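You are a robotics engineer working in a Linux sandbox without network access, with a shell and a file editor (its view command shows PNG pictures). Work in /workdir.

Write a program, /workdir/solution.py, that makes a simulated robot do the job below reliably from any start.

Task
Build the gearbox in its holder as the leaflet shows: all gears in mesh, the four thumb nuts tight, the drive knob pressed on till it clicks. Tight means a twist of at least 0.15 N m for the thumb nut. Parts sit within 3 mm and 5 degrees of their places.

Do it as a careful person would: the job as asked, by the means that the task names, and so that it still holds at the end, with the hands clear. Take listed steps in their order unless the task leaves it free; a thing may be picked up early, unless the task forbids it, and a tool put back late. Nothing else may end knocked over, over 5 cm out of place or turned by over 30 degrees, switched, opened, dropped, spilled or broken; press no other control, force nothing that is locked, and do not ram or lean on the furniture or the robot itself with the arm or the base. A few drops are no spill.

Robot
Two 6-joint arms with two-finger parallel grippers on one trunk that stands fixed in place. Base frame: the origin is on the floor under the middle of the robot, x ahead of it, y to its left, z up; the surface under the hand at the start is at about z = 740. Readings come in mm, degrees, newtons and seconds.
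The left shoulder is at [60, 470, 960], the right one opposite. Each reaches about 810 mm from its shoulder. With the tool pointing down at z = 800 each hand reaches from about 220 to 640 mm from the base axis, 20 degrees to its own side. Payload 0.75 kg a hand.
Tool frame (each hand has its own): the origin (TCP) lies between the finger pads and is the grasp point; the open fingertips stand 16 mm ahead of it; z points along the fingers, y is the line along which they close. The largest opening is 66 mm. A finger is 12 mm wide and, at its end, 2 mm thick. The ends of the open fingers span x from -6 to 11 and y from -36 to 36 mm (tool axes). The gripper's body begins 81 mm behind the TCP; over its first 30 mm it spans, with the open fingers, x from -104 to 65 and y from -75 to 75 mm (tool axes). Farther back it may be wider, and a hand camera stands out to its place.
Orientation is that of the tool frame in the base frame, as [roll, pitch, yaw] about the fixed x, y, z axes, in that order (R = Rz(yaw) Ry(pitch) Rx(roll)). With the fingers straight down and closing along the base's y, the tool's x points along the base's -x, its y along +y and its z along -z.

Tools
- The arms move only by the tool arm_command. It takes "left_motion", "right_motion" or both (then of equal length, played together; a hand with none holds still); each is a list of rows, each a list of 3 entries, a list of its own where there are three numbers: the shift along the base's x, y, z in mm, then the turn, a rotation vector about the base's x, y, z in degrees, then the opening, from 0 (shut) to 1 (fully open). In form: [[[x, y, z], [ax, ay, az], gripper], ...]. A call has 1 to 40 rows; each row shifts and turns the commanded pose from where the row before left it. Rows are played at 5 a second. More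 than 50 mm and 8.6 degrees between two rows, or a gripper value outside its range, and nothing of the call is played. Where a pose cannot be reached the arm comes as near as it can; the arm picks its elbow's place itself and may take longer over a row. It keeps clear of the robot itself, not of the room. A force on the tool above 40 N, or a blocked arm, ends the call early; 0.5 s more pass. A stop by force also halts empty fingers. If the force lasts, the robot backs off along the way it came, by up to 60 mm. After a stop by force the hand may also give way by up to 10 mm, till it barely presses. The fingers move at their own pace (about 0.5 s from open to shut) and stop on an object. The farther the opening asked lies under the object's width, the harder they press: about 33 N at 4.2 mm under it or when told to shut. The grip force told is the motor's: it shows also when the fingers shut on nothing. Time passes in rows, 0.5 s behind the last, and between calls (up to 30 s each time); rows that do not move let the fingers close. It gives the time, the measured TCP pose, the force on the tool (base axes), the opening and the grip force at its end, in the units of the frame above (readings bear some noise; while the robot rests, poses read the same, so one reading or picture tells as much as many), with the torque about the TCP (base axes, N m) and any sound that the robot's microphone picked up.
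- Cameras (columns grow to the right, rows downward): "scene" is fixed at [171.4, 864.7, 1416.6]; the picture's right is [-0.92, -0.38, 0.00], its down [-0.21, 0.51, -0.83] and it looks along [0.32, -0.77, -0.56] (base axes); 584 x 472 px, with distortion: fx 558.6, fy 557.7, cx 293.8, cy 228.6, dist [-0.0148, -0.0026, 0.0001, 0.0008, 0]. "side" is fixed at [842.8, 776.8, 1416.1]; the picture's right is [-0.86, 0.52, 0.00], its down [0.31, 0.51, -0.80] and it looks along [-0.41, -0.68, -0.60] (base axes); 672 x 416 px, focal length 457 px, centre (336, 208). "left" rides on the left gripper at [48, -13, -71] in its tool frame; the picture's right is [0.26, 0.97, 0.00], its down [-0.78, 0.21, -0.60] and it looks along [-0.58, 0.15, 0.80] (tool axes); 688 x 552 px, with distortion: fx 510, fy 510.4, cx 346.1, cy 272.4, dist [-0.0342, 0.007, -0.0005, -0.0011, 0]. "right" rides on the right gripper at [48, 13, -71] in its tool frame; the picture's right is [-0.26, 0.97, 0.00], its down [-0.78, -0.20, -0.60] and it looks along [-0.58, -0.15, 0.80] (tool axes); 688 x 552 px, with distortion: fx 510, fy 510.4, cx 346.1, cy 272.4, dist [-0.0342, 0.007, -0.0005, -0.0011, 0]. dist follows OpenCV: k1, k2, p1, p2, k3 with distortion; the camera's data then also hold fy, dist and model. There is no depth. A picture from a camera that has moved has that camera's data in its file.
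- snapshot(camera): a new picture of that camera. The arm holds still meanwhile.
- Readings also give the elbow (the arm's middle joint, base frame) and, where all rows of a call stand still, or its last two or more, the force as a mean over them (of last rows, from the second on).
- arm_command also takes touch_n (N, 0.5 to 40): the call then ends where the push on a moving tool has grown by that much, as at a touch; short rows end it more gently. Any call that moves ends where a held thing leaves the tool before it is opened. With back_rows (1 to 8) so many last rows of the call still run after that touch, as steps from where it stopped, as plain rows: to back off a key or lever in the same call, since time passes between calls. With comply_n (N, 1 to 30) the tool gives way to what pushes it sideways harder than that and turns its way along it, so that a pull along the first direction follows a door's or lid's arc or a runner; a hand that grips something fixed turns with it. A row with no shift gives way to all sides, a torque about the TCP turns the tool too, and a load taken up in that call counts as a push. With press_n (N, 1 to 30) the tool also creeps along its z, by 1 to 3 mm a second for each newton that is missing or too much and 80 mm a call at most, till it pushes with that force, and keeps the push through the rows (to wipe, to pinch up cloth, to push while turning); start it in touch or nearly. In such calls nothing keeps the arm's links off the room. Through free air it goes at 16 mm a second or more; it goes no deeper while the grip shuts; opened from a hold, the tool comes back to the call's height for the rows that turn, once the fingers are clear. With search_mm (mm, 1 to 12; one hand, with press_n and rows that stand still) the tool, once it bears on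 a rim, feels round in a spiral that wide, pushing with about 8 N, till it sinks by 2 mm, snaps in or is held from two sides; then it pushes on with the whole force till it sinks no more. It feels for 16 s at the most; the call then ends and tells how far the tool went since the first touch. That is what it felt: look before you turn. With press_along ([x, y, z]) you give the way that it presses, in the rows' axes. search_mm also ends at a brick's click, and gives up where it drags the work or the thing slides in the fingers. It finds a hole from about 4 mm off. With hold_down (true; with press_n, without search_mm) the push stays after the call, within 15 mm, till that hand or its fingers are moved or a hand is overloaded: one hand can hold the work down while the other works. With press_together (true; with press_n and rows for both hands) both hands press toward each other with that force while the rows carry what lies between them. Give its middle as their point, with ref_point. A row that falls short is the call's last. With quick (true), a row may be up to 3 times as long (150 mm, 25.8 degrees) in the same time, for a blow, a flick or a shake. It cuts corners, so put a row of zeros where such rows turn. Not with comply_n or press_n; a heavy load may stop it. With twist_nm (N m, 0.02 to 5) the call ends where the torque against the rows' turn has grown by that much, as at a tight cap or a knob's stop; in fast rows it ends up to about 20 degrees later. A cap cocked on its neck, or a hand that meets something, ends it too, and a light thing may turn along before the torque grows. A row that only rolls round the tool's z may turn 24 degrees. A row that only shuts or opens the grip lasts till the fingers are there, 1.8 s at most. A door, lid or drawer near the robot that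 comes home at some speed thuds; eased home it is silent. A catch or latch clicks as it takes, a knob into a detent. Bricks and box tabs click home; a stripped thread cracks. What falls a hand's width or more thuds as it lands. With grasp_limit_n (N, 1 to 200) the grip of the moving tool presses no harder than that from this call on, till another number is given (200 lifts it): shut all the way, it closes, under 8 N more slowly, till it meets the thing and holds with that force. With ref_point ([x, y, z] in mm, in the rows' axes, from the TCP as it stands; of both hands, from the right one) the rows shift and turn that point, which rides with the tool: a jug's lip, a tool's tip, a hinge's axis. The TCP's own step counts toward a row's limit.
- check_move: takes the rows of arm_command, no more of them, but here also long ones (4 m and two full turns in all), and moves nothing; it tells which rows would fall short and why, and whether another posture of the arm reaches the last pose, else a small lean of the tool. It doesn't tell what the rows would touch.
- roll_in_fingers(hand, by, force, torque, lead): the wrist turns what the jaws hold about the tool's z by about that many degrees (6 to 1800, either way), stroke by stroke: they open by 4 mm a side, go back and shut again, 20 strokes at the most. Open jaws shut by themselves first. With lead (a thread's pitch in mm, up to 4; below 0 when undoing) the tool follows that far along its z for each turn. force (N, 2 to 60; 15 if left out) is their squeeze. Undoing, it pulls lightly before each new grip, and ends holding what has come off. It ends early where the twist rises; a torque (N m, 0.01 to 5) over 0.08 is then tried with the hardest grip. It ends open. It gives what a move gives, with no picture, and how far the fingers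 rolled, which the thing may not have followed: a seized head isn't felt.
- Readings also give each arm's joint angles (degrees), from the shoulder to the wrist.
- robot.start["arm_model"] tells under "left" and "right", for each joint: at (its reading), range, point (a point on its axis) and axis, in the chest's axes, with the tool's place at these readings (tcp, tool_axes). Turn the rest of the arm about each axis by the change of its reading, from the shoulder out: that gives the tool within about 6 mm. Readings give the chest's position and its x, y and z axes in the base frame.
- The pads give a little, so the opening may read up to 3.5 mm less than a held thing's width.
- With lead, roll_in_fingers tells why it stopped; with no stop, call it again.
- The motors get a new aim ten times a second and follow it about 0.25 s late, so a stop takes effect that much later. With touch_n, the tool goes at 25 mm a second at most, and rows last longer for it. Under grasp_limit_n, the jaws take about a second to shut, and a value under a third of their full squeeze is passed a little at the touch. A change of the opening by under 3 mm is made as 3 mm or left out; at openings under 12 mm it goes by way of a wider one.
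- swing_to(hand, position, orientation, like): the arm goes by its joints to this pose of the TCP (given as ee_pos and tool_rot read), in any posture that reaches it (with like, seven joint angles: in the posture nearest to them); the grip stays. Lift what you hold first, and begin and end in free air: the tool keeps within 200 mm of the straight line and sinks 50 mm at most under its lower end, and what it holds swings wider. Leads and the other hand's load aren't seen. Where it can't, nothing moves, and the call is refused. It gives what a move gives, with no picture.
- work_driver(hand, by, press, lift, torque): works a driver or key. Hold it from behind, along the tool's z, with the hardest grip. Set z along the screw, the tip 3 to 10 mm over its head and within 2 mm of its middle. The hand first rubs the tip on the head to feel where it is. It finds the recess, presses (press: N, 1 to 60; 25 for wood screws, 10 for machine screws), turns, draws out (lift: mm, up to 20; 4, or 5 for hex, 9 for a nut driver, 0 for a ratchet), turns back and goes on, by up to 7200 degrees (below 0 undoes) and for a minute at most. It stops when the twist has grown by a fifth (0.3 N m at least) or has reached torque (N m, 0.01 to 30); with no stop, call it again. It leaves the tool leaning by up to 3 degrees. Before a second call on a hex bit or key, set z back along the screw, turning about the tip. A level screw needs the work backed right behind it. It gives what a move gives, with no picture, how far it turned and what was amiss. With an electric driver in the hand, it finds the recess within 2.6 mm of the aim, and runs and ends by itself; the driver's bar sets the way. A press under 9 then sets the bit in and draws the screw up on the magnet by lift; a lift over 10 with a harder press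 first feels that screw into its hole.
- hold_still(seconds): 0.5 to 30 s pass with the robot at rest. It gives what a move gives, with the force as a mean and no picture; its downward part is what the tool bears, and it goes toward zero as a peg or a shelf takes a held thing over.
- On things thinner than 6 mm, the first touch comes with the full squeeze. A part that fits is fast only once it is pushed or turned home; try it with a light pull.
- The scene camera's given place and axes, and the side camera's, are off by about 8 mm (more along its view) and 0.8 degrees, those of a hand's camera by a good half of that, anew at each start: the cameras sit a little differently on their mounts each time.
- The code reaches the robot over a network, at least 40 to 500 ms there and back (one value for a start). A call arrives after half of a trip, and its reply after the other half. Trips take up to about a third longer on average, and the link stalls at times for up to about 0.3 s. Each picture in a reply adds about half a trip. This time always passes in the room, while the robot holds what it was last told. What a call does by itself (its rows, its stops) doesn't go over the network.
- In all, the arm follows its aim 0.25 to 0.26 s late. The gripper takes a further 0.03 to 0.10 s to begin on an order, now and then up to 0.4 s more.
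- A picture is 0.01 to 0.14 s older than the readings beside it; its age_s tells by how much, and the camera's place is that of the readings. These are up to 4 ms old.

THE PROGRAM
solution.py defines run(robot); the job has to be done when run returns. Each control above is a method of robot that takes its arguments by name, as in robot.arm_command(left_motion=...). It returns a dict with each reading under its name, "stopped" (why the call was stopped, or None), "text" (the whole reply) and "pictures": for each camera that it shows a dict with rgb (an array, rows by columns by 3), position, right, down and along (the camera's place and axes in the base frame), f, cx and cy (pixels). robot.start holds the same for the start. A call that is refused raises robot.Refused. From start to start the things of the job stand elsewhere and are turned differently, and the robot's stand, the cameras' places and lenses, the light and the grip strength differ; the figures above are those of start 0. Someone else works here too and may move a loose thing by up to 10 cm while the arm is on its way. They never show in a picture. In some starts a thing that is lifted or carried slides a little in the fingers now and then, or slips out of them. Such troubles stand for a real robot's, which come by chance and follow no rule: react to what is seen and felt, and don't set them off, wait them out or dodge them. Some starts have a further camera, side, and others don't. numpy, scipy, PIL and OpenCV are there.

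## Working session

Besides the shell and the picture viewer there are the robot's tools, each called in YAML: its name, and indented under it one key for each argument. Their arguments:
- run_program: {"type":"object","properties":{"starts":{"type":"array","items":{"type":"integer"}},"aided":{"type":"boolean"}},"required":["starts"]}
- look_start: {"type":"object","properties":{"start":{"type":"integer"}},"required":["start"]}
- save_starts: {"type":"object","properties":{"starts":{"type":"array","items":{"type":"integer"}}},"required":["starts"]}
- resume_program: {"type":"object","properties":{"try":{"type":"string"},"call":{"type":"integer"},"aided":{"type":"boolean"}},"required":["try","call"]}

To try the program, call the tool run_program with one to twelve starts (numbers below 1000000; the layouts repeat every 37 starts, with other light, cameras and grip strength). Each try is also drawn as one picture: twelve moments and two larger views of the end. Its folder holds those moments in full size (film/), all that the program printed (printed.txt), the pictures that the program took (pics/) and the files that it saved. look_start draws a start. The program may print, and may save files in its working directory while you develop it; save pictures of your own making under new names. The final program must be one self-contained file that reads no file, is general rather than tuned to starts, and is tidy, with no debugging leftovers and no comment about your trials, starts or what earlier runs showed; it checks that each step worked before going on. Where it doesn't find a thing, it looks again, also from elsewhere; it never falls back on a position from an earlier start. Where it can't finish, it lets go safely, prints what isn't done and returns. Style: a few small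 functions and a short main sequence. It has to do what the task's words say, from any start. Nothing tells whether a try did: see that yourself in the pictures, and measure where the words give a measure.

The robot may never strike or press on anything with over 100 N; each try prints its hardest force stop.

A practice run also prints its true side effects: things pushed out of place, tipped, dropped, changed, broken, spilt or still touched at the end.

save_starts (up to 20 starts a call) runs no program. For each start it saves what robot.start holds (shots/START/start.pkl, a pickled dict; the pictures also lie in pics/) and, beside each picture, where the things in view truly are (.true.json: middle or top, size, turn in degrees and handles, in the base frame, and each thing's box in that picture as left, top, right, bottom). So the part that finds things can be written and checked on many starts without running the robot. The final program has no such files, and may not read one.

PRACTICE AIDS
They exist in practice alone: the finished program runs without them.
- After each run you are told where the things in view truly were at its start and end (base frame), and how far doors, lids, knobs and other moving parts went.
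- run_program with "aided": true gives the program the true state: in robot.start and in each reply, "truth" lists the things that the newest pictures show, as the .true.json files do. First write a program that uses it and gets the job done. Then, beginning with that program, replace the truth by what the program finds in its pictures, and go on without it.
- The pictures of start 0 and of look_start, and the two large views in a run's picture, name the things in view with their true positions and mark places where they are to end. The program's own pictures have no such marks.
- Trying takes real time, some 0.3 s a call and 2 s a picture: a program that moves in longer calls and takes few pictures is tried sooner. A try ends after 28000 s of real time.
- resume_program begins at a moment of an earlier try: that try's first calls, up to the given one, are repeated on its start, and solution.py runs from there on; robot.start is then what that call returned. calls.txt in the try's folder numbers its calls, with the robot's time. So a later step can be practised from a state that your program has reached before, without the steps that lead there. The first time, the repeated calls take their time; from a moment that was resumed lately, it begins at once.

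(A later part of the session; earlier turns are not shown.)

```bash
cd /workdir/dev; cat job.py last.py devlog.py
```

```text
from plan import *

IN_HAND, SEATED = (2, 0.8, 2, 1.5, 10, 6), (0.7, 0.7, 5, 0.7, 0.7, 10)
PIVOTS = ((0, 0), (0, 3), (0, -3), (4, 0), (-4, 0), (0, 7), (0, -7), (10, 0), (-10, 0), (20, 0), (-20, 0), (35, 0), (-35, 0))
TRIES = 12


def persist(action, *arguments):
    """Do something, and do it anew where it meets a setback."""
    for _ in range(2):
        try:
            return action(*arguments)
        except Setback as trouble:
            print(f'Trying again: {trouble}')
    return action(*arguments)


class Load:
    """A thing in a hand."""

    def __init__(self, cell, arm, thing, held):
        self.cell, self.arm, self.thing, self.part, self.held = cell, arm, thing, thing.part, held

    @property
    def pose(self):
        return self.arm.pose @ self.held

    def tool_for(self, T):
        return T @ inv(self.held)

    def height(self, goal):
        return self.pose[2, 3] - goal[2, 3]

    def feel(self):
        self.thing.pose = upright(self.pose)
        if self.arm.width < 0.6 * self.part.width:
            self.cell.load = None
            raise Setback('it is not in the fingers')

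    def look(self):
        """See how the thing lies in the fingers now; gives the picture."""
        self.feel()
        view, prior = View(self.arm), inv(self.arm.mount) @ self.held
        pads = upright(inv(self.held) @ shift(*PAD) @ turn(y=-180))
        others = [view.fingers, (HOLDER, inv(view.camera) @ self.cell.holder)]
        guesses = [prior @ pads @ turn(y=pitch, z=yaw) @ inv(pads) for pitch, yaw in PIVOTS]
        best, share = prior, 0
        for k in range(len(guesses) + 3):
            if k == len(PIVOTS):
                guesses += [T for _, T in view.search(self.part.shape, guesses, 40, others)] + 3 * [prior]
            T, matched, _ = view.fit(self.part.shape, guesses[k], IN_HAND, others, (10, 8, 6, 4, 3, 2, 2), prior, pads)
            matched -= 0.005 * tilt_of(inv(prior) @ T)
            if matched > share + 0.02:
                best, share = T, matched
            if share > (0.72 if k > 6 else 0.84):
                break
        say('  in hand', twist(inv(pads) @ inv(prior) @ best @ pads), 'share %.2f' % share, k, 'width', self.arm.width)  # dev
        LOG[-1].update(tag='held', fits=[(self.part.shape, best)])  # dev
        if share < 0.5:
            raise Setback('it cannot be made out in the fingers')
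        self.held = self.arm.mount @ best
        return view

    def reachable(self, T):
        tool = self.tool_for(T)
        return self.arm.strain(tool) < np.inf and clearance(apply(tool, hand_skin(self.part.width)), self.cell.posts(self.thing, T)) > -1

    def go(self, T, **options):
        self.arm.move(self.tool_for(T), **options)
        self.feel()

    def carry(self, T):
        self.cell.travel(self.arm, self.tool_for(T), hang=self.arm.pose[2, 3] - self.pose[2, 3])
        self.feel()

    def sink(self, goal, depth, guided):
        """One short step down toward the goal; gives whether it went freely."""
        before = self.height(goal)
        free = self.arm.sink(depth, self.tool_for(shift(z=before - depth) @ goal) if guided else None)
        say('   sink %.1f' % depth, twist(inv(goal) @ self.pose), 'F %.1f' % self.arm.push, 'g' * guided)  # dev
        self.feel()
        return before - self.height(goal) > (0.25 if free else 0.55) * depth

    def wriggle(self, goal, radius):
        """Feel round the goal for the way in; gives whether it sank."""
        before = self.height(goal)
        rocking = min(np.degrees(radius / self.part.lever), 12) if self.part.period else 0
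        self.arm.spiral(self.tool_for(shift(z=before) @ goal), self.held[:3, 3], radius, rocking)
        say('   spiral %.1f' % radius, twist(inv(goal) @ self.pose), 'F %.1f' % self.arm.push)  # dev
        self.feel()
        return before - self.height(goal) > 0.9

    def lower(self, goal, floor, guided=True):
        """Feel the way down till the thing is only floor above the goal, or till it sticks for good."""
        radius = 1.6
        while self.height(goal) > floor + 1:
            free = self.sink(goal, np.clip(self.height(goal) - floor, 2.5, 6 if guided else 4.5), guided)
            while not free:
                if self.height(goal) < floor + 1.6 or radius > 4.5:
                    return
                free = self.wriggle(goal, radius)
                radius += 0.9 * (not free)

    def let_go(self):
        self.thing.pose, self.cell.load = upright(self.pose), None
        self.arm.grip(min(self.part.width + 7, 66))
        self.arm.move(shift(z=30) @ self.arm.pose, speed=10, settle=False)

    def set_down(self, place):
        self.carry(shift(z=12) @ place)
        self.lower(place, -0.5)
        self.let_go()
        self.thing.pose[2, 3] = TABLE


class Step:
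    """How a part goes in. seats() gives the poses that will do. Heights above the seat: the entries, at which it
    meets something that it has to fit; firm, below which it finds the rest of its way alone; and floor, to let go."""

    def __init__(self, part, seats, entries, firm, floor=1.5, finish=Load.let_go):
        self.part, self.seats, self.entries, self.firm, self.floor, self.finish = part, seats, entries, firm, floor, finish

    def seat_near(self, T):
        """The seat that is turned most nearly as this pose is."""
        seats = [seat @ copy for seat in self.seats() for copy in self.part.copies()]
        seat = min(seats, key=lambda seat: abs(wrap(yaw_of(seat) - yaw_of(T))))
        return frame(seat[:3, 3], upright(T)[:3, :3]) if not self.part.period else seat


def see(cell, view, thing, guesses, reach, spread):
    """The thing's pose if the picture shows it near one of the guesses, else None."""
    turns = (0, -8, 8) if thing.part.period else (0,)
    found = [view.match(thing.shape, [T @ turn(z=a) for a in turns], reach, spread, cell.around(thing, T)) for T in guesses]
    T, share, seen = max(found, key=lambda find: find[1] * (find[2] > 0.15))
    say('  see', thing.part.name, twist(inv(guesses[0]) @ T), 'share %.2f seen %.2f' % (share, seen))  # dev
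    LOG[-1].update(tag='see'), LOG[-1].setdefault('fits', []).append((thing.shape, inv(view.camera) @ T))  # dev
    return T if share > 0.58 and seen > 0.15 else None


def take(cell, arm, thing, goals):
    """Pick a loose thing up in a grip that suits the goals; gives the load and the goal that it suits."""
    part = thing.part
    T = see(cell, cell.watch(arm, apply(thing.pose, (0, 0, part.height / 2))), thing, [thing.pose], 24, STANDING)
    if T is None or abs(T[2, 3] - thing.pose[2, 3]) > 5:
        raise Setback('it is not where it was')
    thing.pose = upright(T)
    merit, pick, goal = choose_grip(cell, arm, thing, goals)
    if pick is None:
        raise Setback('there is no room to grip it')
    say('  grip', arm.name, 'merit %.1f lean %.0f swing %.0f' % (merit, 180 - tilt_of(pick), arm.swing(pick)), thing.pose[:3, 3])  # dev
    grip = inv(thing.pose) @ pick
    cell.travel(arm, shift(z=part.height - part.tips + 14) @ pick, opening=min(part.width + 14, 66))
    arm.line_up(pick, PAD, 10, 1.3)
    arm.sink(arm.pose[2, 3] - pick[2, 3])
    say('  at pick', twist(inv(pick) @ arm.pose), 'F %.1f' % arm.push)  # dev
    arm.grip(0, grasp_limit_n=200)
    held = inv(arm.pose) @ thing.pose
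    cell.load = load = Load(cell, arm, thing, shift(y=-apply(held @ grip, PAD)[1]) @ held)
    load.feel()
    arm.move(shift(z=30) @ arm.pose, speed=8)
    load.look()
    return load, goal


def enter(load, step, goal, error):
    """Bring the load down from above its first entry; gives whether it got firmly in."""
    for entry in step.entries:
        floats = entry == step.entries[0] and load.part not in (OUTPUT, RING, NUT)
        floats = floats and load.cell.core  # dev
        target = error @ (load.cell.on_core(goal) if floats else goal)
        load.arm.line_up(load.tool_for(shift(z=entry - 0.5) @ target), load.held[:3, 3], load.part.lever, 0.5)
        load.sink(target, load.height(target) - entry - 0.5, False)
        load.lower(target, max(entry - 4, step.floor), guided=False)
        if load.height(target) > max(entry - 2.3, step.firm) or np.hypot(*(load.pose - target)[:2, 3]) > 3:
            return False
    load.lower(error @ goal, step.floor)
    return load.height(error @ goal) < step.firm


def insert(load, step, goal):
    """Carry the load over its seat and lower it in, looking again and starting anew where it sticks."""
    above, low, goal = shift(z=step.entries[0] + 13), shift(z=step.floor), step.seat_near(goal)
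    if not (load.reachable(low @ goal) and load.reachable(above @ goal)):
        raise Setback('it lies badly in the fingers')
    load.carry(above @ goal)
    load.arm.heard.clear()
    for twist_by in (0, 0, 10, -10):
        error = load.cell.register(load.look())
        goal = step.seat_near(goal)
        if not load.reachable(low @ goal):
            raise Setback('it lies badly in the fingers')
        if enter(load, step, goal @ turn(z=twist_by * (load.part in GEARS)), error):
            return step.finish(load)
        say('  stuck at %.1f' % load.height(goal))  # dev
        load.go(shift(z=step.entries[0] + 13 - load.height(goal)) @ load.pose, speed=5)
    raise Setback('it does not go in')


def is_seated(cell, arm, thing, step):
    """Look whether the thing sits in its seat; where it sits higher, its pose is noted."""
    seat = step.seat_near(thing.pose)
    for swing in (0, 30):
        view = cell.watch(arm, apply(seat, (0, 0, thing.part.height / 2)), swing=swing)
        T = see(cell, view, thing, [seat], 12, SEATED)
        if T is None or T[2, 3] - seat[2, 3] > 2:
            T = see(cell, view, thing, [shift(z=z) @ seat for z in (0, 5, 10, 15, 20, *step.entries)], 12, SEATED)
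        if T is not None:
            thing.pose = upright(T)
            thing.built = T[2, 3] - seat[2, 3] < 2
            if thing.built:
                take_in(cell, thing, seat)
                cell.register(view)
            return thing.built
    seek(cell, arm, thing)
    return False


def take_in(cell, thing, seat):
    """Make a seated thing part of what is known of the gearbox."""
    thing.pose[2, 3] = seat[2, 3]
    if thing.part in (RING, COVER):
        cell.casing.add(thing.shape, seat[2, 3] - PLATE)
    elif thing.part in (OUTPUT, MIDDLE, SUN):
        cell.core, thing.shape = thing, shaft_shape(32) if thing.part is SUN else carrier_shape(thing.part.posts[0, 3])
    elif thing.part is PLANET:
        count = sum(other.built and other.part is PLANET for other in cell.things)
        cell.core.shape = carrier_shape(cell.core.part.posts[0, 3], (count - 1) % 3 + 1)


def seek(cell, arm, thing):
    """Look for a thing that is not where it was: round that place first, then all over the table."""
    cell.things = [other for other in cell.things if other is not thing]
    for distance, swing in ((260, 0), (330, 30), (330, -30)):
        cell.find([cell.watch(arm, np.r_[thing.pose[:2, 3], TABLE], distance, swing)])
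        if not cell.missing(thing.part):
            return
    find_all(cell)


def find_all(cell):
    for swing in (0, 7, -7):
        if any(cell.find(cell.sweep(arm, swing)) for arm in cell.arms):
            return


def put_away(cell):
    """Set down on a free place of the table whatever a hand holds; gives whether there was something."""
    load = cell.load
    if load:
        load.feel()
        places = [shift(*place[:3, 3]) @ turn(z=yaw_of(load.pose) + a) for place in free_places(cell, load.thing)[:240:4] for a in range(-90, 91, 30)]
        hand, posts = hand_skin(load.part.width, min(load.part.width + 7, 66)), cell.posts(load.thing)
        load.set_down(best_pose(load.arm, map(load.tool_for, places), hand, posts)[1] @ load.held)
    return bool(load)


def next_pick(cell, step):
    """Arm, thing and goals for the next pick, and whether these are its seats rather than a place on the table."""
    loose = [thing for thing in cell.things if thing.part is step.part and not thing.built]
    if not loose:
        raise Unfinished(f'no {step.part.name} can be found')
    astray = [thing for thing in loose if cell.is_over_gearbox(thing.pose)]
    seats = [shift(z=step.floor) @ seat for seat in step.seats()]
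    arm, thing, goals = not astray and choose_clearing(cell) or choose_way(cell, astray or loose, seats)
    return arm, thing, goals, goals is seats


def install(cell, step):
    """Build one part in, and try anew where something goes amiss."""
    for _ in range(TRIES):
        arm, thing, goals, direct = next_pick(cell, step)
        try:
            load, goal = take(cell, arm, thing, goals)
            if not direct:
                load.set_down(goal)
                continue
            insert(load, step, goal)
            thing.built = step.part is KNOB
        except Setback as trouble:
            print(f'{thing.part.name}: {trouble}')
            budget(cell)  # dev
            if persist(put_away, cell):
                continue
        if not direct or not cell.is_over_gearbox(thing.pose):
            persist(seek, cell, arm, thing)
        elif thing.built or persist(is_seated, cell, arm, thing, step):
            mark(cell, step.part.name + ' %d' % sum(t.built and t.part is step.part for t in cell.things))  # dev
            return thing
        else:  # dev
            say('== not seated'); budget(cell)  # dev
    raise Unfinished(f'the {step.part.name} would not go in')


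def planet_seat(cell, k):
    """Pose of a planet on a pin of the carrier, with its teeth in the ring's gaps."""
    x, y, z = apply(inv(cell.holder) @ cell.core.pose, (*PINS[k], cell.core.part.posts[0, 3]))
    angle = np.degrees(np.arctan2(y, x))
    return cell.holder @ turn(z=angle) @ shift(*PINS[0], z) @ turn(z=15 - 3 * angle)


def sun_seats(cell, rise):
    """Poses of a gear amid the carrier's planets, with its teeth in their gaps."""
    T = inv(cell.holder) @ cell.core.pose
    z = T[2, 3] + cell.core.part.posts[0, 3] + rise
    return [cell.holder @ shift(z=z) @ turn(z=4 * yaw_of(T) + a) for a in range(0, 120, 30)]


def survey(cell):
    """Find the holder, learn the arms' errors on it, and find the parts."""
    for arm in cell.arms:
        cell.park(arm)
    for swing in (0, 7, -7):
        views = [view for arm in cell.arms for view in cell.sweep(arm, swing)]
        cell.holder, cell.sightings = cell.spot_holder(views), []
        if cell.holder is not None and all(cell.calibrate(arm) or cell.calibrate(arm) for arm in cell.arms[::-1]):
            say(len(cell.sightings), twist(cell.holder), np.linalg.norm(cell.adjust(), axis=1).max())  # dev
            if not cell.find(views):
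                say('missing', len(cell.things))  # dev
                find_all(cell)
            say(*[(t.part.name[:3], t.pose[:2, 3].round().astype(int).tolist()) for t in cell.things])  # dev
            mark(cell, 'survey')  # dev
            return
    raise Unfinished('the holder cannot be made out')
from job import *

NUT_FREE, NUT_NEARLY_HOME, PITCH, TWIST = 82.2, 77.6, 1.0, 0.3
CROSSWISE = STUDS[[0, 2, 1, 3]]


def row_angle(T):
    """How far a row may turn the hand round an upright axis: the more it leans, the less."""
    return min(20, 5 / max(np.hypot(*T[:2, 2]), 0.01))


def turn_nut(arm, axis, by, **options):
    """Turn what the hand holds clockwise round the upright through axis, bearing down a little.

    Gives the twist felt at the end (N m), and whether the fingers went round as meant."""
    start, n = arm.pose, int(by / row_angle(arm.pose)) + 1
    poses = [shift(*axis) @ turn(z=-a) @ shift(*-axis) @ shift(z=-PITCH * a / 360) @ start for a in by * np.arange(1, n + 1) / n]
    try:
        arm.play(arm.aims_along(poses, push=3)[0], quick=True, **options)
    except Setback as trouble:
        say('  ', trouble)  # dev
        pass
    felt = arm.moment @ arm.pose[:3, 2] / arm.pose[2, 2]
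    say('  turned %d' % by, twist(inv(poses[-1]) @ arm.pose), 'z %.1f' % (apply(arm.pose, PAD)[2] - PLATE), 'w', arm.width, arm.reply[arm.name + '_grip_force'], arm.reply[arm.name + '_contact_force'], arm.moment, 'tz %.2f' % felt, 't', arm.reply['time'])  # dev
    return felt, not arm.reply['stopped'] and np.linalg.norm(apply(arm.pose, PAD) - apply(poses[-1], PAD)) < 4


def start_thread(load):
    """Give a nut that sits on the tip of its stud a first turn, and let go."""
    arm, axis = load.arm, load.pose[:3, 3]
    hand, posts = hand_skin(NUT.width, NUT.width + 7), load.cell.posts(load.thing, load.pose)
    room = next((a for a in range(10, 240, 10) if rate(arm, shift(*axis) @ turn(z=-a) @ shift(*-axis) @ arm.pose, hand, posts) < -20), 240)
    turn_nut(arm, axis, max(room - 10, 20))
    load.let_go()


class Stroke:
    """The poses in which one arm turns a nut, from the first grip to the last."""

    def __init__(self, cell, nut, stud):
        self.cell, self.nut, self.axis = cell, nut, apply(cell.holder, (*stud, 0))
        hand, posts = hand_skin(NUT.width, NUT.width + 14), cell.posts(nut, nut.pose)
        ways = [(*best_stroke(arm, [shift(*self.axis + (0, 0, NUT_NEARLY_HOME)) @ copy @ NUT.grips(lean)[0] for copy in NUT.copies()],
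                              hand, posts), lean, arm) for arm in cell.arms for lean in LEANS]
        merit, self.poses, lean, self.arm = max(ways, key=lambda way: way[0] + len(way[1]) / 3 - way[2] / 12)
        if merit == -np.inf:
            raise Unfinished('no hand can turn a thumb nut')
        self.angle = 10 * len(self.poses) - 10
        say('  strokes', self.arm.name, 'merit %.1f' % merit, lean, self.angle)  # dev
        cell.use(self.arm)
        cell.travel(self.arm, shift(z=24) @ self.lifted(self.poses[0]), opening=NUT.width + 14)
        self.arm.move(self.lifted(self.poses[0]), speed=6)

    @property
    def level(self):
        return self.nut.pose[2, 3] - PLATE

    def lifted(self, T):
        return shift(z=self.level - NUT_NEARLY_HOME) @ T

    def look(self):
        """See how far down the nut is."""
        guesses = [shift(*self.axis[:2], self.nut.pose[2, 3] + z) for z in (0, 3, -3)]
        T = see(self.cell, View(self.arm), self.nut, guesses, 12, SEATED)
        if T is None:
            raise Setback('it is not on its stud')
        self.nut.pose = shift(*self.axis[:2], T[2, 3])
        say('  nut at %.2f' % self.level, twist(inv(self.lifted(self.poses[0])) @ self.arm.pose))  # dev

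    def go_back(self):
        """Open the fingers and take them back to the first grip."""
        arm = self.arm
        arm.grip(NUT.width + 14)
        arm.anchor()
        back = wrap(heading_of(self.poses[0]) - heading_of(arm.pose) - 150) + 150
        angles = np.linspace(-back, 0, int(abs(back) / (1.2 * row_angle(arm.pose))) + 2)[1:]
        aims = arm.aims_along([shift(*self.axis) @ turn(z=a) @ shift(*-self.axis) @ self.lifted(self.poses[0]) for a in angles])[0]
        arm.play(aims + aims[-1:], quick=True)
        if np.linalg.norm(apply(arm.pose, PAD) - apply(self.lifted(self.poses[0]), PAD)) > 3.5:
            arm.move(self.lifted(self.poses[0]), speed=5)

    def leave(self):
        self.arm.grip(NUT.width + 14)
        self.arm.move(shift(z=30) @ self.arm.pose, speed=10, settle=False)


def run_down(cell, nut, stud):
    """Spin a nut down till it is just short of the cover."""
    stroke, idle = Stroke(cell, nut, stud), 0
    stroke.look()
    while stroke.level > NUT_NEARLY_HOME + 0.15:
        before, turned, smooth = stroke.level, 0, True
        while smooth and turned < 500 and stroke.level > NUT_NEARLY_HOME + 0.1:
            by = min(stroke.angle, 360 * (stroke.level - NUT_NEARLY_HOME) / PITCH)
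            stroke.arm.grip(0, grasp_limit_n=15)
            smooth = turn_nut(stroke.arm, stroke.axis, by, twist_nm=0.2)[1]
            nut.pose[2, 3], turned = nut.pose[2, 3] - PITCH * by / 360 * smooth, turned + by
            stroke.go_back()
        stroke.look()
        idle = idle + 1 if before - stroke.level < 0.3 else 0
        if idle > 3 or idle and stroke.level < NUT_NEARLY_HOME + 1:
            break
    stroke.leave()
    if stroke.level > NUT_FREE - 2:
        raise Unfinished('a thumb nut does not run down its thread')


def tighten(cell, nut, stud):
    """Turn a nut on in short steps till the wrist feels that it is tight."""
    stroke, tight = Stroke(cell, nut, stud), 0
    for _ in range(4 + 720 // stroke.angle):
        stroke.arm.grip(0, grasp_limit_n=22)
        for _ in range(stroke.angle // 15):
            felt, smooth = turn_nut(stroke.arm, stroke.axis, 15)
            if felt > TWIST or not smooth:
                tight += felt > 0.6 * TWIST
                break
        if tight == 2:
            stroke.arm.grip(NUT.width + 14)  # dev
            stroke.look()  # dev
            return stroke.leave()
        stroke.go_back()
    stroke.leave()
    raise Unfinished('a thumb nut does not get tight')


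def press_home(load):
    """Push the knob down its shaft, harder and harder, till it clicks; then let go."""
    arm = load.arm
    for push in (10, 16, 21, 25, 29, 33, 0, 20, 27, 33):
        if arm.heard:
            break
        if push:
            arm.sink(1.5, push=push)
        else:
            arm.grip(KNOB.width + 7)
            arm.grip(0)
        say('  press', push, twist(inv(load.cell.holder) @ load.pose), arm.reply[arm.name + '_contact_force'], arm.width)  # dev
    clicked = bool(arm.heard)
    load.let_go()
    if not clicked:
        raise Unfinished('the drive knob does not click home')


def at(cell, z, place=(0, 0), turns=(0,)):
    """Seats at this height over the base plate."""
    return lambda: [cell.holder @ shift(*place, z) @ turn(z=a) for a in turns]


def stack(cell):
    """The leaflet's steps up to the nuts, in their order."""
    planets = [Step(PLANET, lambda k=k: [planet_seat(cell, k)], [19.5], 7) for k in range(3)]
    return [Step(OUTPUT, at(cell, -8.6, turns=range(0, 120, 15)), [8.6], 3.5, 1),
            Step(RING, at(cell, 0), [STUD_TOP], STUD_TOP - 6), *planets,
            Step(MIDDLE, lambda: sun_seats(cell, 1), [11.1], 5),
            Step(RING, at(cell, 30), [STUD_TOP - 30], STUD_TOP - 36), *planets,
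            Step(SUN, lambda: sun_seats(cell, 0), [12.1], 6),
            Step(COVER, at(cell, 60), [SHAFT_TOP - 60, STUD_TOP - 60], 18),
            Step(BEARING, at(cell, 79), [SHAFT_TOP - 79], 8, 5)]


def fasten(cell):
    nuts = []
    for stud in CROSSWISE:
        nuts.append(install(cell, Step(NUT, at(cell, NUT_FREE, stud), [STUD_TOP - NUT_FREE], 1.3, -0.8, start_thread)))
        run_down(cell, nuts[-1], stud)
        mark(cell, 'down %d' % len(nuts))  # dev
    for nut, stud in zip(nuts[::-1], CROSSWISE[::-1]):
        tighten(cell, nut, stud)
        mark(cell, 'tight %d %d' % tuple(np.sign(stud)))  # dev


def knob_on(cell):
    arm = min(cell.arms, key=lambda arm: np.linalg.norm(arm.shoulder - cell.holder[:3, 3]))
    cell.register(cell.watch(arm, apply(cell.holder, (0, 0, SHAFT_TOP))))
    install(cell, Step(KNOB, lambda: [shift(*cell.core.pose[:2, 3], PLATE + 91)], [SHAFT_TOP - 91], 4.5, 0.5, press_home))


def run(robot):
    robot = Counted(robot)  # dev
    cell = Cell(robot)
    try:
        survey(cell)
        for step in stack(cell):
            install(cell, step)
        fasten(cell)
        knob_on(cell)
        print('The gearbox is built.')
    except (Unfinished, Setback) as trouble:
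        print(f'Not done: {trouble}.')
    finally:  # dev
        dump(cell)  # dev
    cell.watch(cell.arms[cell.busy == 'right'], apply(cell.holder, (0, 0, 60)), 240); dump(cell)  # dev
    for arm in cell.arms:
        cell.park(arm)
    say('== end', SETBACKS[0], 'setbacks;', [k for k in MARKS if 'setb' not in k][-1])  # dev
import pickle, time, os
LOG, TAG, CALLS, TRACE, SETBACKS = [], [''], [0], [], [0, 6]
_look = Arm.look
def _logged(self):
    d = _look(self)
    LOG.append(dict(tag=TAG[0], cam=self.name, pic={**d, 'rgb': cv2.imencode('.jpg', np.ascontiguousarray(d['rgb']), [1, 97, cv2.IMWRITE_JPEG_SAMPLING_FACTOR, cv2.IMWRITE_JPEG_SAMPLING_FACTOR_444])[1]}, q=self.q.copy(), width=self.width, time=self.reply.get('time'), call=CALLS[0]))
    print(f'  [pic {len(LOG) - 1} call {CALLS[0]} t {self.reply["time"]:.0f}]')
    return d
Arm.look = _logged
np.set_printoptions(suppress=True, precision=2, linewidth=170)
class Counted:
    def __init__(self, robot): self._r = robot
    def __getattr__(self, k):
        v = getattr(self._r, k)
        if k in ('start', 'Refused'): return v
        def call(*a, **kw):
            CALLS[0] += 1
            r = v(*a, **kw)
            if k != 'snapshot':
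                TRACE.append((CALLS[0], k, kw, {a: b for a, b in r.items() if a not in ('pictures', 'truth', 'text')}))
                odd = [l for l in r['text'].split('\n') if not l.startswith(('time', 'left', 'right', 'chest'))]
                if odd: print('  !!', CALLS[0], odd, [a for a in r if not a.startswith(('time', 'left', 'right', 'chest', 'text', 'stopped'))])
            return r
        return call
def budget(c):
    SETBACKS[0] += 1; mark(c, 'setback %d' % SETBACKS[0])
    if SETBACKS[0] > SETBACKS[1]: raise Unfinished('dev budget')
def state(c):
    return pickle.dumps(dict(holder=c.holder, stand=c.stand, busy=c.busy, things=[(t.part.name, t.pose, t.built) for t in c.things], calls=CALLS[0],
        arms=[{k: v for k, v in a.__dict__.items() if k != 'robot'} for a in c.arms], load=c.load and (c.load.arm.name, c.things.index(c.load.thing), c.load.held)))
MARKS = {}
def mark(c, name):
    MARKS[name] = state(c); print(f'== {name}: call {CALLS[0]} t {max(a.reply["time"] for a in c.arms):.0f} cpu {time.process_time():.0f} real {time.time() - T0:.0f}', flush=True)
    pickle.dump(MARKS, open('marks.pkl', 'wb'))
T0 = time.time()
def restore(robot, run, name):
    s = pickle.loads(pickle.load(open(f'/workdir/runs/{run}/marks.pkl', 'rb'))[name])
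    c = Cell.__new__(Cell); c.holder, c.stand, c.sightings, c.things, c.arms = s['holder'], s['stand'], [], [], []
    c.busy, c.casing, c.core, c.load = s.get('busy'), plate_shape(), None, None
    for n, T, b in s['things']: c.things.append(Thing(next(p for p in PARTS if p.name == n), T))
    for t, (n, T, b) in sorted(zip(c.things, s['things']), key=lambda p: p[0].pose[2, 3] + 3 * (p[0].part in (SUN, MIDDLE))):
        if b:
            t.built = True
            take_in(c, t, c.holder @ shift(z=30 * round((T[2, 3] - PLATE) / 30)) if t.part in (RING, COVER) else T)
    for d in s['arms']:
        a = Arm.__new__(Arm); a.__dict__.update(d); a.robot = robot; c.arms.append(a)
        a.heard = []
        if 'leads' not in d:
            a.leads, a.doubts = LEADS.copy(), np.array([np.diag(spread ** 2) for spread in LEAD_SPREAD])
            a.read(robot.start if robot and a.name + '_ee_pos' in robot.start else a.reply); a.anchored = False
    for a in c.arms:
        if not hasattr(a, 'command'): a.command, a.anchored = a.motor_pose(a.at_ease()), False
    if s.get('load'): c.load = Load(c, c.arms[s['load'][0] == 'right'], c.things[s['load'][1]], s['load'][2])
    CALLS[0] = s['calls']
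    return c
def dump(c, **more):
    log = [{**l, 'fits': [(sh.__dict__, T) for sh, T in l.get('fits', [])]} for l in LOG]
    pickle.dump(dict(log=log, trace=TRACE, holder=c.holder, cal={a.name: a.errors for a in c.arms}, leads={a.name: a.leads for a in c.arms}, **more), open('log.pkl', 'wb'))
def say(*a): print(*a, flush=True)
```

```bash
cd /workdir/dev; cat sim.py; cat s0.txt s1.txt; cat tools.py; cat mock.py
```

```text
# symbolic run of the planner on every layout
import sys
exec(open('../solution.py').read())
class Rb: start=pickle.load(open('/workdir/shots/0/start.pkl','rb'))
N={p.name:p for p in PARTS}; N['gearbox cover']=COVER
LAY=pickle.load(open('/workdir/dev/layouts.pkl','rb'))
FOURTH={0:(377,314),1:(635,108),2:(356,158),3:(583,30),4:(460,110),5:(502,-270),6:(381,59),7:(349,216),8:(341,254),9:(364,-133),10:(673,196),11:(438,148),12:(418,-43),13:(323,-125),14:(391,277),15:(402,94),16:(449,-91),17:(354,-167),18:(330,-264),19:(395,274),20:(298,-40),21:(385,-162),22:(510,-250),23:(482,-78),24:(406,-52),25:(350,-262),26:(397,-19),27:(321,-70),28:(301,-54),29:(360,117),30:(521,125),31:(422,100),32:(482,-126),33:(315,-97),34:(379,111),35:(400,-239),36:(438,-28)}
def make(s,seed=None):
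    T,H,K,_=LAY[s]; c=Cell(Rb)
    if seed is not None:
        rng=np.random.default_rng(seed*100+s)
        for a in c.arms: a.set_errors(rng.normal(size=17)*ERROR_SPREAD*np.r_[.3,.3,.5,.7,.9,.5,np.zeros(11)])
    for t in T:
        p=N[t['name']]; c.things.append(Thing(p,shift(*t['centre'][:2],TABLE+16*(p is BEARING))@turn(z=t['yaw'])))
        if p is BEARING: c.stand=np.array(t['centre'][:2])
    c.things+=[Thing(KNOB,shift(*np.mean(K,0),TABLE)),Thing(NUT,shift(*FOURTH[s],TABLE))]
    P=np.array([(*t.pose[:2,3],t.part.radius) for t in c.things])
    if H: h=np.round((H[-1]-(30,0))/50)*50+(30,0)
    else: h=max(((x,y) for x in (430,480,530) for y in range(-50,151,50)),key=lambda p:(np.maximum(np.abs(P[:,:2]-p)-(65,75),0).max(1)-P[:,2]).min())
    c.holder=shift(*h,PLATE)
    return c
def info(arm,pick):
    q=arm.joints_for(pick); return 'lean %.0f q2 %.0f q4 %.0f q5 %.0f'%(180-tilt_of(pick),q[1],q[3],q[4])
def do(c,step,out):
    for _ in range(4):
        arm,thing,goals,direct=next_pick(c,step)
        merit,pick,goal=choose_grip(c,arm,thing,goals)
        place=goal@inv(thing.pose)@pick; q=np.array([arm.joints_for(U) for U in (pick,place)])
        if merit<-13 or not direct or q[:,4].min()<22: out.append(f'{thing.part.name[:3]}{"" if direct else "->"}({thing.pose[0,3]:.0f},{thing.pose[1,3]:.0f}) {merit:.0f} {arm.name[0]} {info(arm,pick)}/{q[1,4]:.0f}')
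        thing.pose=upright(goal)
        if direct:
            seat=step.seat_near(goal); thing.pose=seat.copy(); thing.built=True; take_in(c,thing,seat); return thing
    raise Unfinished('loop')
if __name__=='__main__':
  for s in eval(sys.argv[1]):
    c=make(s,int(sys.argv[2]) if len(sys.argv)>2 else None); out=[]; t0=time.time()
    try:
        if 'clear_behind' in globals():
            def shift_aside(cell,thing,arm,goals):
                m,pick,goal=choose_grip(cell,arm,thing,goals); out.append(f'EARLY {thing.part.name[:3]}({thing.pose[0,3]:.0f},{thing.pose[1,3]:.0f}) {m:.0f} {arm.name[0]} {info(arm,pick)}'); thing.pose=upright(goal)
            clear_behind(c)
        for step in stack(c): do(c,step,out)
        for stud in CROSSWISE:
            n=do(c,Step(NUT,at(c,NUT_FREE,stud),[2],1.3,-.8),out); n.pose[2,3]=PLATE+77
        do(c,Step(KNOB,at(c,91),[8.7],4.5,.5),out)
    except Unfinished as e: out.append('FAIL '+str(e)+str([t.pose[:2,3] for t in c.things if not t.built and t.part.name in str(e)]))
    print(s,c.holder[:2,3],'%.0fs'%(time.time()-t0),' | '.join(out),flush=True)
0 [530.  50.] 29s pla(353,-17) -16 l lean 30 q2 43 q4 -33 q5 27/44 | pla->(535,-428) -3 r lean 0 q2 40 q4 -0 q5 53/64 | cov(647,-388) -10 r lean 35 q2 43 q4 25 q5 16/45
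2 [480. 150.] 28s pla->(579,93) -11 l lean 35 q2 66 q4 -37 q5 61/27 | pla->(329,-231) -3 r lean 0 q2 25 q4 -0 q5 38/56 | pla->(351,-307) -3 r lean 0 q2 22 q4 -0 q5 35/56 | pla->(558,-123) -5 r lean 15 q2 55 q4 0 q5 52/32 | dri->(454,-261) -3 r lean 0 q2 36 q4 0 q5 48/65
4 [530.   0.] 52s pla(410,14) -27 r lean 50 q2 47 q4 -92 q5 28/20 | cov(477,-218) -9 r lean 35 q2 32 q4 -75 q5 19/45 | thu->(460,110) -3 l lean 0 q2 52 q4 0 q5 63/63
6 [530.   0.] 51s rin->(432,262) -3 l lean 0 q2 32 q4 0 q5 46/48 | rin(366,165) -14 r lean 35 q2 66 q4 -3 q5 39/53 | pla(384,-14) -27 l lean 50 q2 47 q4 87 q5 33/20
8 [530. 100.] 29s pla(336,34) -14 l lean 25 q2 36 q4 28 q5 25/67 | pla->(635,-156) -6 r lean 30 q2 57 q4 11 q5 35/24 | bal->(387,-258) -3 r lean 0 q2 28 q4 0 q5 42/63 | dri->(523,-235) -3 r lean 0 q2 48 q4 0 q5 60/65
10 [530. 100.] 31s pla(358,85) -14 l lean 25 q2 35 q4 -37 q5 32/67 | pla->(690,-216) -7 r lean 35 q2 59 q4 -1 q5 30/24 | pla->(435,-393) -3 r lean 0 q2 28 q4 0 q5 40/64 | cov->(541,-98) -5 r lean 20 q2 51 q4 -1 q5 43/47 | bal->(359,-275) -3 r lean 0 q2 24 q4 0 q5 38/63 | thu->(393,-195) -3 r lean 0 q2 35 q4 -0 q5 46/63 | dri->(476,-252) -3 r lean 0 q2 40 q4 0 q5 51/65
12 [530. 100.] 34s pla(400,21) -14 l lean 25 q2 42 q4 -0 q5 26/67 | pla->(542,-325) -3 r lean 0 q2 45 q4 -0 q5 58/62 | pla->(333,-300) -3 r lean 0 q2 20 q4 0 q5 33/62 | bal->(466,-243) -3 r lean 0 q2 38 q4 0 q5 52/64 | thu->(608,0) -15 r lean 45 q2 67 q4 -15 q5 23/24 | dri->(619,-72) -7 r lean 35 q2 62 q4 6 q5 32/25
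14 [530. 100.] 32s pla(334,-108) -14 l lean 25 q2 56 q4 9 q5 41/67 | pla->(471,-116) -3 r lean 0 q2 52 q4 0 q5 65/67 | pla->(550,-344) -3 r lean 0 q2 45 q4 0 q5 58/67 | cov->(563,-119) -6 r lean 25 q2 50 q4 -3 q5 35/40 | bal->(395,-252) -3 r lean 0 q2 29 q4 0 q5 43/66 | thu->(684,135) -13 l lean 35 q2 69 q4 5 q5 39/25
16 [530. 100.] 36s pla(343,-149) -14 l lean 35 q2 60 q4 17 q5 34/71 | pla->(321,-298) -3 r lean 0 q2 19 q4 -0 q5 32/59 | pla->(599,-265) -4 r lean 8 q2 53 q4 -0 q5 58/46 | cov->(582,-61) -6 r lean 30 q2 58 q4 2 q5 36/25 | bal->(389,-246) -3 r lean 0 q2 29 q4 0 q5 43/58 | FAIL no way was found to take the thumb nut to its place[array([642.,  86.])]
18 [480.  50.] 22s thu->(606,35) -12 l lean 35 q2 66 q4 -14 q5 38/27 | pla->(256,-278) -4 r lean 0 q2 15 q4 -0 q5 28/64
20 [480.  50.] 21s 
22 [530.  50.] 58s rin(383,432) -22 l lean 8 q2 18 q4 5 q5 25/73 | pla(330,-53) -28 l lean 50 q2 46 q4 -91 q5 30/15 | pla->(671,-68) -14 r lean 45 q2 69 q4 -1 q5 25/24 | thu->(619,-41) -9 r lean 40 q2 65 q4 17 q5 29/25 | thu->(510,-250) -3 r lean 0 q2 45 q4 0 q5 56/63
24 [430. -50.] 15s out(314,284) -9 l lean 15 q2 9 q4 -29 q5 19/57 | FAIL no way was found to take the ring gear to its place[array([334., 596.]), array([548., 497.])]
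26 [530. -50.] 29s rin->(468,207) -3 l lean 0 q2 40 q4 -0 q5 54/49 | rin->(613,287) -4 l lean 0 q2 54 q4 0 q5 68/59 | pla->(553,102) -5 l lean 20 q2 53 q4 -0 q5 44/34
28 [480.  50.] 42s pla->(439,-244) -4 r lean 8 q2 31 q4 0 q5 36/55 | FAIL no way was found to take the thumb nut to its place[array([580.,  41.])]
30 [480.   0.] 28s rin->(482,303) -3 l lean 0 q2 36 q4 0 q5 50/50
32 [530. 150.] 25s pla->(622,185) -9 l lean 35 q2 59 q4 -39 q5 52/31 | pla->(534,-97) -5 r lean 15 q2 54 q4 0 q5 51/46 | thu->(482,-126) -4 r lean 8 q2 48 q4 0 q5 50/55
1 [480.  50.] 21s 
3 [480.  50.] 25s thu->(634,37) -14 l lean 40 q2 69 q4 -3 q5 31/24 | thu->(583,30) -26 r lean 55 q2 67 q4 68 q5 19/40
5 [480.  50.] 25s cov(520,-149) -8 r lean 35 q2 41 q4 -50 q5 22/43
7 [430. 100.] 38s pla->(275,-313) -3 r lean 0 q2 14 q4 0 q5 27/62
9 [530.   0.] 56s out(438,229) -10 l lean 20 q2 22 q4 11 q5 19/53 | rin->(569,267) -3 l lean 0 q2 53 q4 0 q5 66/54 | pla(396,-55) -27 l lean 50 q2 57 q4 66 q5 47/20 | thu->(332,267) -3 l lean 0 q2 24 q4 -0 q5 34/63
11 [480. -50.] 28s rin(567,102) -16 l lean 25 q2 53 q4 5 q5 39/58
13 [530. 150.] 30s pla->(508,-114) -4 r lean 8 q2 52 q4 0 q5 57/50 | pla->(696,123) -12 l lean 45 q2 66 q4 -10 q5 23/26 | bal->(419,-162) -3 r lean 0 q2 39 q4 -0 q5 53/63 | dri->(525,-186) -3 r lean 0 q2 53 q4 -0 q5 65/65
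15 [530.   0.] 70s mid->(629,2) -17 l lean 50 q2 66 q4 -50 q5 36/26 | rin->(405,233) -3 l lean 0 q2 31 q4 -0 q5 45/45 | rin->(366,195) -3 l lean 0 q2 30 q4 0 q5 44/46 | rin(366,180) -15 r lean 40 q2 67 q4 -4 q5 32/50 | pla(320,52) -28 l lean 50 q2 42 q4 -74 q5 50/20 | cov(490,-224) -8 r lean 35 q2 33 q4 -72 q5 19/45
17 [480. 150.] 30s pla->(600,113) -6 l lean 25 q2 57 q4 0 q5 42/28 | pla->(453,-271) -3 r lean 0 q2 35 q4 -0 q5 48/64 | pla->(513,-256) -3 r lean 0 q2 44 q4 -0 q5 57/64 | bal->(299,-239) -3 r lean 0 q2 21 q4 0 q5 35/63
19 [480. 150.] 25s pla->(376,-332) -3 r lean 0 q2 23 q4 -0 q5 36/64 | pla->(623,-133) -6 r lean 30 q2 57 q4 5 q5 34/24 | pla->(292,-232) -3 r lean 0 q2 22 q4 0 q5 35/64 | pla->(596,-73) -6 r lean 30 q2 59 q4 -5 q5 37/26
21 [480.   0.] 23s rin->(562,321) -3 l lean 0 q2 47 q4 0 q5 61/50 | pla(272,-116) -13 r lean 25 q2 27 q4 49 q5 27/51
23 [480. 150.] 28s pla->(569,-35) -7 r lean 30 q2 60 q4 0 q5 37/25 | pla->(472,-157) -3 r lean 0 q2 47 q4 -0 q5 60/51 | pla->(478,-253) -3 r lean 0 q2 40 q4 -0 q5 52/51 | bal->(323,-201) -3 r lean 0 q2 26 q4 -0 q5 40/63
25 [480.  50.] 28s pla->(579,55) -14 l lean 50 q2 66 q4 -58 q5 52/27
27 [430. 100.] 37s pla->(499,-111) -4 r lean 8 q2 51 q4 0 q5 56/50 | thu->(532,31) -8 r lean 35 q2 65 q4 21 q5 38/25 | thu->(198,-251) -12 r lean 35 q2 29 q4 26 q5 59/25
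29 [480. 150.] 29s pla->(586,78) -10 l lean 25 q2 61 q4 -13 q5 48/33 | pla->(432,-278) -3 r lean 0 q2 32 q4 0 q5 45/64 | bal->(462,-201) -3 r lean 0 q2 41 q4 -0 q5 55/63 | dri->(554,-167) -4 r lean 8 q2 55 q4 -0 q5 58/51
31 [530. 100.] 18s pla(366,44) -14 l lean 25 q2 37 q4 -22 q5 24/67 | pla->(636,-213) -5 r lean 20 q2 57 q4 2 q5 48/30 | FAIL no way was found to take the planet gear to its place[array([654.,  50.])]
33 [480. -50.] 25s sun->(601,-61) -8 r lean 30 q2 60 q4 4 q5 42/26 | rin(314,276) -11 l lean 30 q2 17 q4 90 q5 21/53 | rin(514,304) -13 l lean 35 q2 40 q4 39 q5 62/62
35 [480.  50.] 21s pla->(603,-26) -8 r lean 35 q2 66 q4 8 q5 37/29
from vis import *
import pickle
from scipy.optimize import least_squares
def campose(p):
    R=np.array([p['right'],p['down'],p['along']]).T
    U,_,V=np.linalg.svd(R); return frame(p['position'],U@V)
def toolpose(rd,h): return frame(rd[h+'_ee_pos'],Rotation.from_euler('xyz',rd[h+'_tool_rot'],degrees=True).as_matrix())
def draw(pic,items,scale=2,crop=True,pad=25,others=(),flip=True,gain=1.3):
    im=cv2.resize(np.clip(pic.rgb*float(gain),0,255).astype(np.uint8),None,fx=scale,fy=scale,interpolation=cv2.INTER_CUBIC); A=[]
    for k,(sh,T) in enumerate(items):
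        _,P,uv,n=pic.outline(sh,T,[it for j,it in enumerate(items) if j!=k]+list(others))
        if not len(uv): continue
        off,st=pic.find_edges(uv,n,2); A.append(uv)
        for (u,v),o,s in zip(uv,off,st):
            cv2.circle(im,(int(((u+.5)*scale-.5)*16),int(((v+.5)*scale-.5)*16)),14,(0,255,0) if abs(o)<1 and s>2.5 else (255,0,255),-1,cv2.LINE_AA,4)
    if crop and A:
        A=np.vstack(A); a=np.maximum(A.min(0)-pad,0)*scale; b=(A.max(0)+pad)*scale
        im=im[int(a[1]):int(b[1]),int(a[0]):int(b[0])]
    return np.ascontiguousarray(im[::-1,::-1] if flip else im)
def montage(ims,name,cols=3,cell=(520,420),labels=None):
    rows=(len(ims)+cols-1)//cols; W=np.zeros((rows*cell[1],cols*cell[0],3),np.uint8)
    for i,im in enumerate(ims):
        s=min(cell[0]/im.shape[1],cell[1]/im.shape[0]); im=cv2.resize(im,None,fx=s,fy=s,interpolation=cv2.INTER_AREA if s<1 else cv2.INTER_CUBIC)[:cell[1],:cell[0]].copy()
        if labels: cv2.putText(im,str(labels[i]),(3,16),0,.5,(255,255,255),1,cv2.LINE_AA)
        W[(i//cols)*cell[1]:(i//cols)*cell[1]+im.shape[0],(i%cols)*cell[0]:(i%cols)*cell[0]+im.shape[1]]=im
    cv2.imwrite('/workdir/pics/'+name+'.png',W[...,::-1])
def fitshape(make,par,free,views,reaches=(4,3,2,2),spread=(20,20,20,5,5,5),verbose=True):
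    """views: list of [pic,T,others]; Gauss-Newton over shape parameters and poses"""
    par=dict(par)
    for reach in reaches:
        sh=make(**par); S=[make(**{**par,k:par[k]+.01}) for k in free]; n=len(free)
        H=np.eye(n)/4.; b=np.zeros(n); keep=[]
        for v in views:
            pic,T,oth=v
            T,share,_=pic.fit(sh,T,spread,oth,(reach,)); v[1]=T
            idx,P,uv,nr=pic.outline(sh,T,oth)
            if len(idx)<12: continue
            off,st=pic.find_edges(uv,nr,reach); w=np.clip((st-1.5)/5,0,1)/(1+(off/(.25*reach+.1))**2)
            eye=inv(T)[:3,3]
            Js=np.array([((pic.project(apply(T,s.samples(eye)[0][idx]))-uv)*nr).sum(1)/.01 for s in S]).T
            Jp=np.array([((pic.project(apply(T@untwist(e*.01),P))-uv)*nr).sum(1)/.01 for e in np.eye(6)]).T
            A=Jp.T@(Jp*w[:,None])+np.diag(1/np.square(spread)); B=Jp.T@(Js*w[:,None]); r=Jp.T@(w*off)
            H+=Js.T@(Js*w[:,None])-B.T@np.linalg.solve(A,B); b+=Js.T@(w*off)-B.T@np.linalg.solve(A,r); keep.append((v,A,B,r,share))
        d=np.linalg.solve(H,b)
        for k,x in zip(free,d): par[k]+=x
        for v,A,B,r,_ in keep: v[1]=v[1]@untwist(np.linalg.solve(A,r-B@d))
    if verbose: print({k:f'{par[k]:.2f}±{s:.2f}' for k,s in zip(free,np.sqrt(np.diag(np.linalg.inv(H))))},'share',np.round([k[4] for k in keep],2) if len(keep)<16 else np.round(np.percentile([k[4] for k in keep],[0,25,50,100]),2))
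    return par

def load(run,sel=None):
    """cell with the run's calibration and a View for each logged picture"""
    import cell as C
    D=pickle.load(open(f'/workdir/runs/{run}/log.pkl','rb'))
    class Rb: start=pickle.load(open('/workdir/shots/0/start.pkl','rb'))
    c=C.Cell(Rb); c.holder=D['holder']; A={a.name:a for a in c.arms}
    for h,e in D['cal'].items(): A[h].set_errors(np.r_[e[0],e[1],np.zeros(5)] if len(e)==2 else e)
    if run in('011_start0','011_start21'):
        x=pickle.load(open('k5.pkl','rb'))[run[-1]=='1']; A['left'].set_errors(x[4:21]); A['right'].set_errors(x[22:39]); c.holder=shift(*x[:3])@turn(z=x[3])
    V=[]
    for i,l in enumerate(D['log']):
        if sel is not None and i not in sel: V.append(None); continue
        if l['pic']['rgb'].ndim<3: l['pic']['rgb']=cv2.imdecode(l['pic']['rgb'],1)
        a=A[l['cam']]; a.q=l['q']; a.width=l['width']; a.look=lambda l=l:l['pic']
        v=C.View(a); v.tag=l['tag']; v.log=l; V.append(v)
    return c,V,D
np.set_printoptions(suppress=True,precision=2,linewidth=170)
def show(v,gain=1.3): return np.clip(v.rgb[::-1,::-1]*gain,0,255).astype(np.uint8)

def shape_of(d):
    s=Shape(); s.__dict__.update(d); return s
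def calls(run):
    """per call: hand, aims (true command, joints) of its rows, q before, q after, reply, options"""
    import cell as C
    c,_,D=load(run,[]); A={a.name:a for a in c.arms}; cmd={}; out=[]; last={}
    for n,k,kw,r in D['trace']:
        if k=='swing_to':
            h=kw['hand']; cmd[h]=frame(kw['position'],Rotation.from_euler('xyz',kw['orientation'],degrees=True).as_matrix()); rows=[[[0,0,0],[0,0,0],0]]
        elif k=='arm_command': h='left' if 'left_motion' in kw else 'right'; rows=kw[h+'_motion']
        else: continue
        a=A[h]; aims=[]
        if h in cmd:
            for p,w,g in rows:
                cmd[h]=frame(cmd[h][:3,3]+np.round(p,1),(turn(*np.round(w,2))@cmd[h])[:3,:3]); aims.append(C.solve_joints(inv(shift(*a.shoulder))@cmd[h])[0])
        a.read(r)
        if aims: out.append(dict(n=n,hand=h,kind=k,aims=np.array(aims),q0=last.get(h,a.q),q=a.q,r=r,kw=kw,arm=a))
        last[h]=a.q
        if r['stopped']: cmd.pop(h,None)
    return out
import sys
exec(open('../solution.py').read())
import os; os.chdir('/tmp')
class Fake:
    class Refused(Exception): pass
    def __init__(s):
        s.start=pickle.load(open('/workdir/shots/0/start.pkl','rb')); s.r=dict(s.start); s.t=0; s.A={n:Arm(s,n) for n in('left','right')}
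        s.cmd={n:a.command for n,a in s.A.items()}
    def follow(s,n):
        a=s.A[n]; aim=solve_joints(inv(shift(*a.shoulder))@s.cmd[n])[0]
        for _ in range(2):
            mid=aim-(a.aim_for(a.q,np.zeros(6))-a.q); band=a.aim_for(a.q,np.ones(6))-a.at_ease(); a.q=np.clip(a.q,mid-band,mid+band)
        T=a.motor_pose(a.q); q=a.q*a.signs
        s.r.update({n+'_ee_pos':T[:3,3].tolist(),n+'_tool_rot':Rotation.from_matrix(T[:3,:3]).as_euler('xyz',degrees=True).tolist(),n+'_joint angles':[q[0],q[1],0,*q[2:]]})
    def out(s): s.t+=.7; return {**s.r,'time':s.t,'stopped':None,'text':'time'}
    def swing_to(s,hand,position,orientation,like):
        s.cmd[hand]=frame(position,Rotation.from_euler('xyz',orientation,degrees=True).as_matrix()); s.follow(hand); return s.out()
    def arm_command(s,left_motion=None,right_motion=None,**o):
        n='left' if left_motion else 'right'; rows=left_motion or right_motion; assert len(rows)<=40
        for p,r,g in rows:
            assert np.linalg.norm(p)<=50*(1+2*o.get('quick',0)) and np.linalg.norm(r)<=8.6*(1+2*o.get('quick',0))
            s.cmd[n]=frame(s.cmd[n][:3,3]+np.round(p,1),(turn(*np.round(r,2))@s.cmd[n])[:3,:3]); s.follow(n); s.t+=.2; s.r[n+'_width']=max(g*66,40)
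        return s.out()
    def snapshot(s,camera):
        a=s.A[camera]; C=a.motor_pose(a.q)@a.given_mount
        return {'pictures':{camera:{**s.start['pictures'][camera],'position':C[:3,3],'right':C[:3,0],'down':C[:3,1],'along':C[:3,2]}}}
Picture.fit=lambda s,shape,T,*a,**k:(T,.9,np.eye(6))
View.match=lambda s,shape,G,*a:(G[0],.9,1)
_r=restore
def restore(robot,run,name):
    c=_r(robot,run,name)
    for a in c.arms: a.read(robot.start); a.aim=a.at_ease(); a.anchored=False
    return c

_s=Arm.sink
def sink(s,depth,toward=None,push=0,shake=0):
    if push: s.heard.append('snap'); return False
    return _s(s,depth,toward,push,shake)
Arm.sink=sink
_t=turn_nut
def turn_nut(arm,axis,by,**o):
    f,ok=_t(arm,axis,by,**o); return (.4 if by==15 and np.random.rand()<.2 else f),True
def survey(c):
    d=restore(c.arms[0].robot,sys.argv[1],'survey'); c.__dict__.update(d.__dict__)
run(Fake())
```

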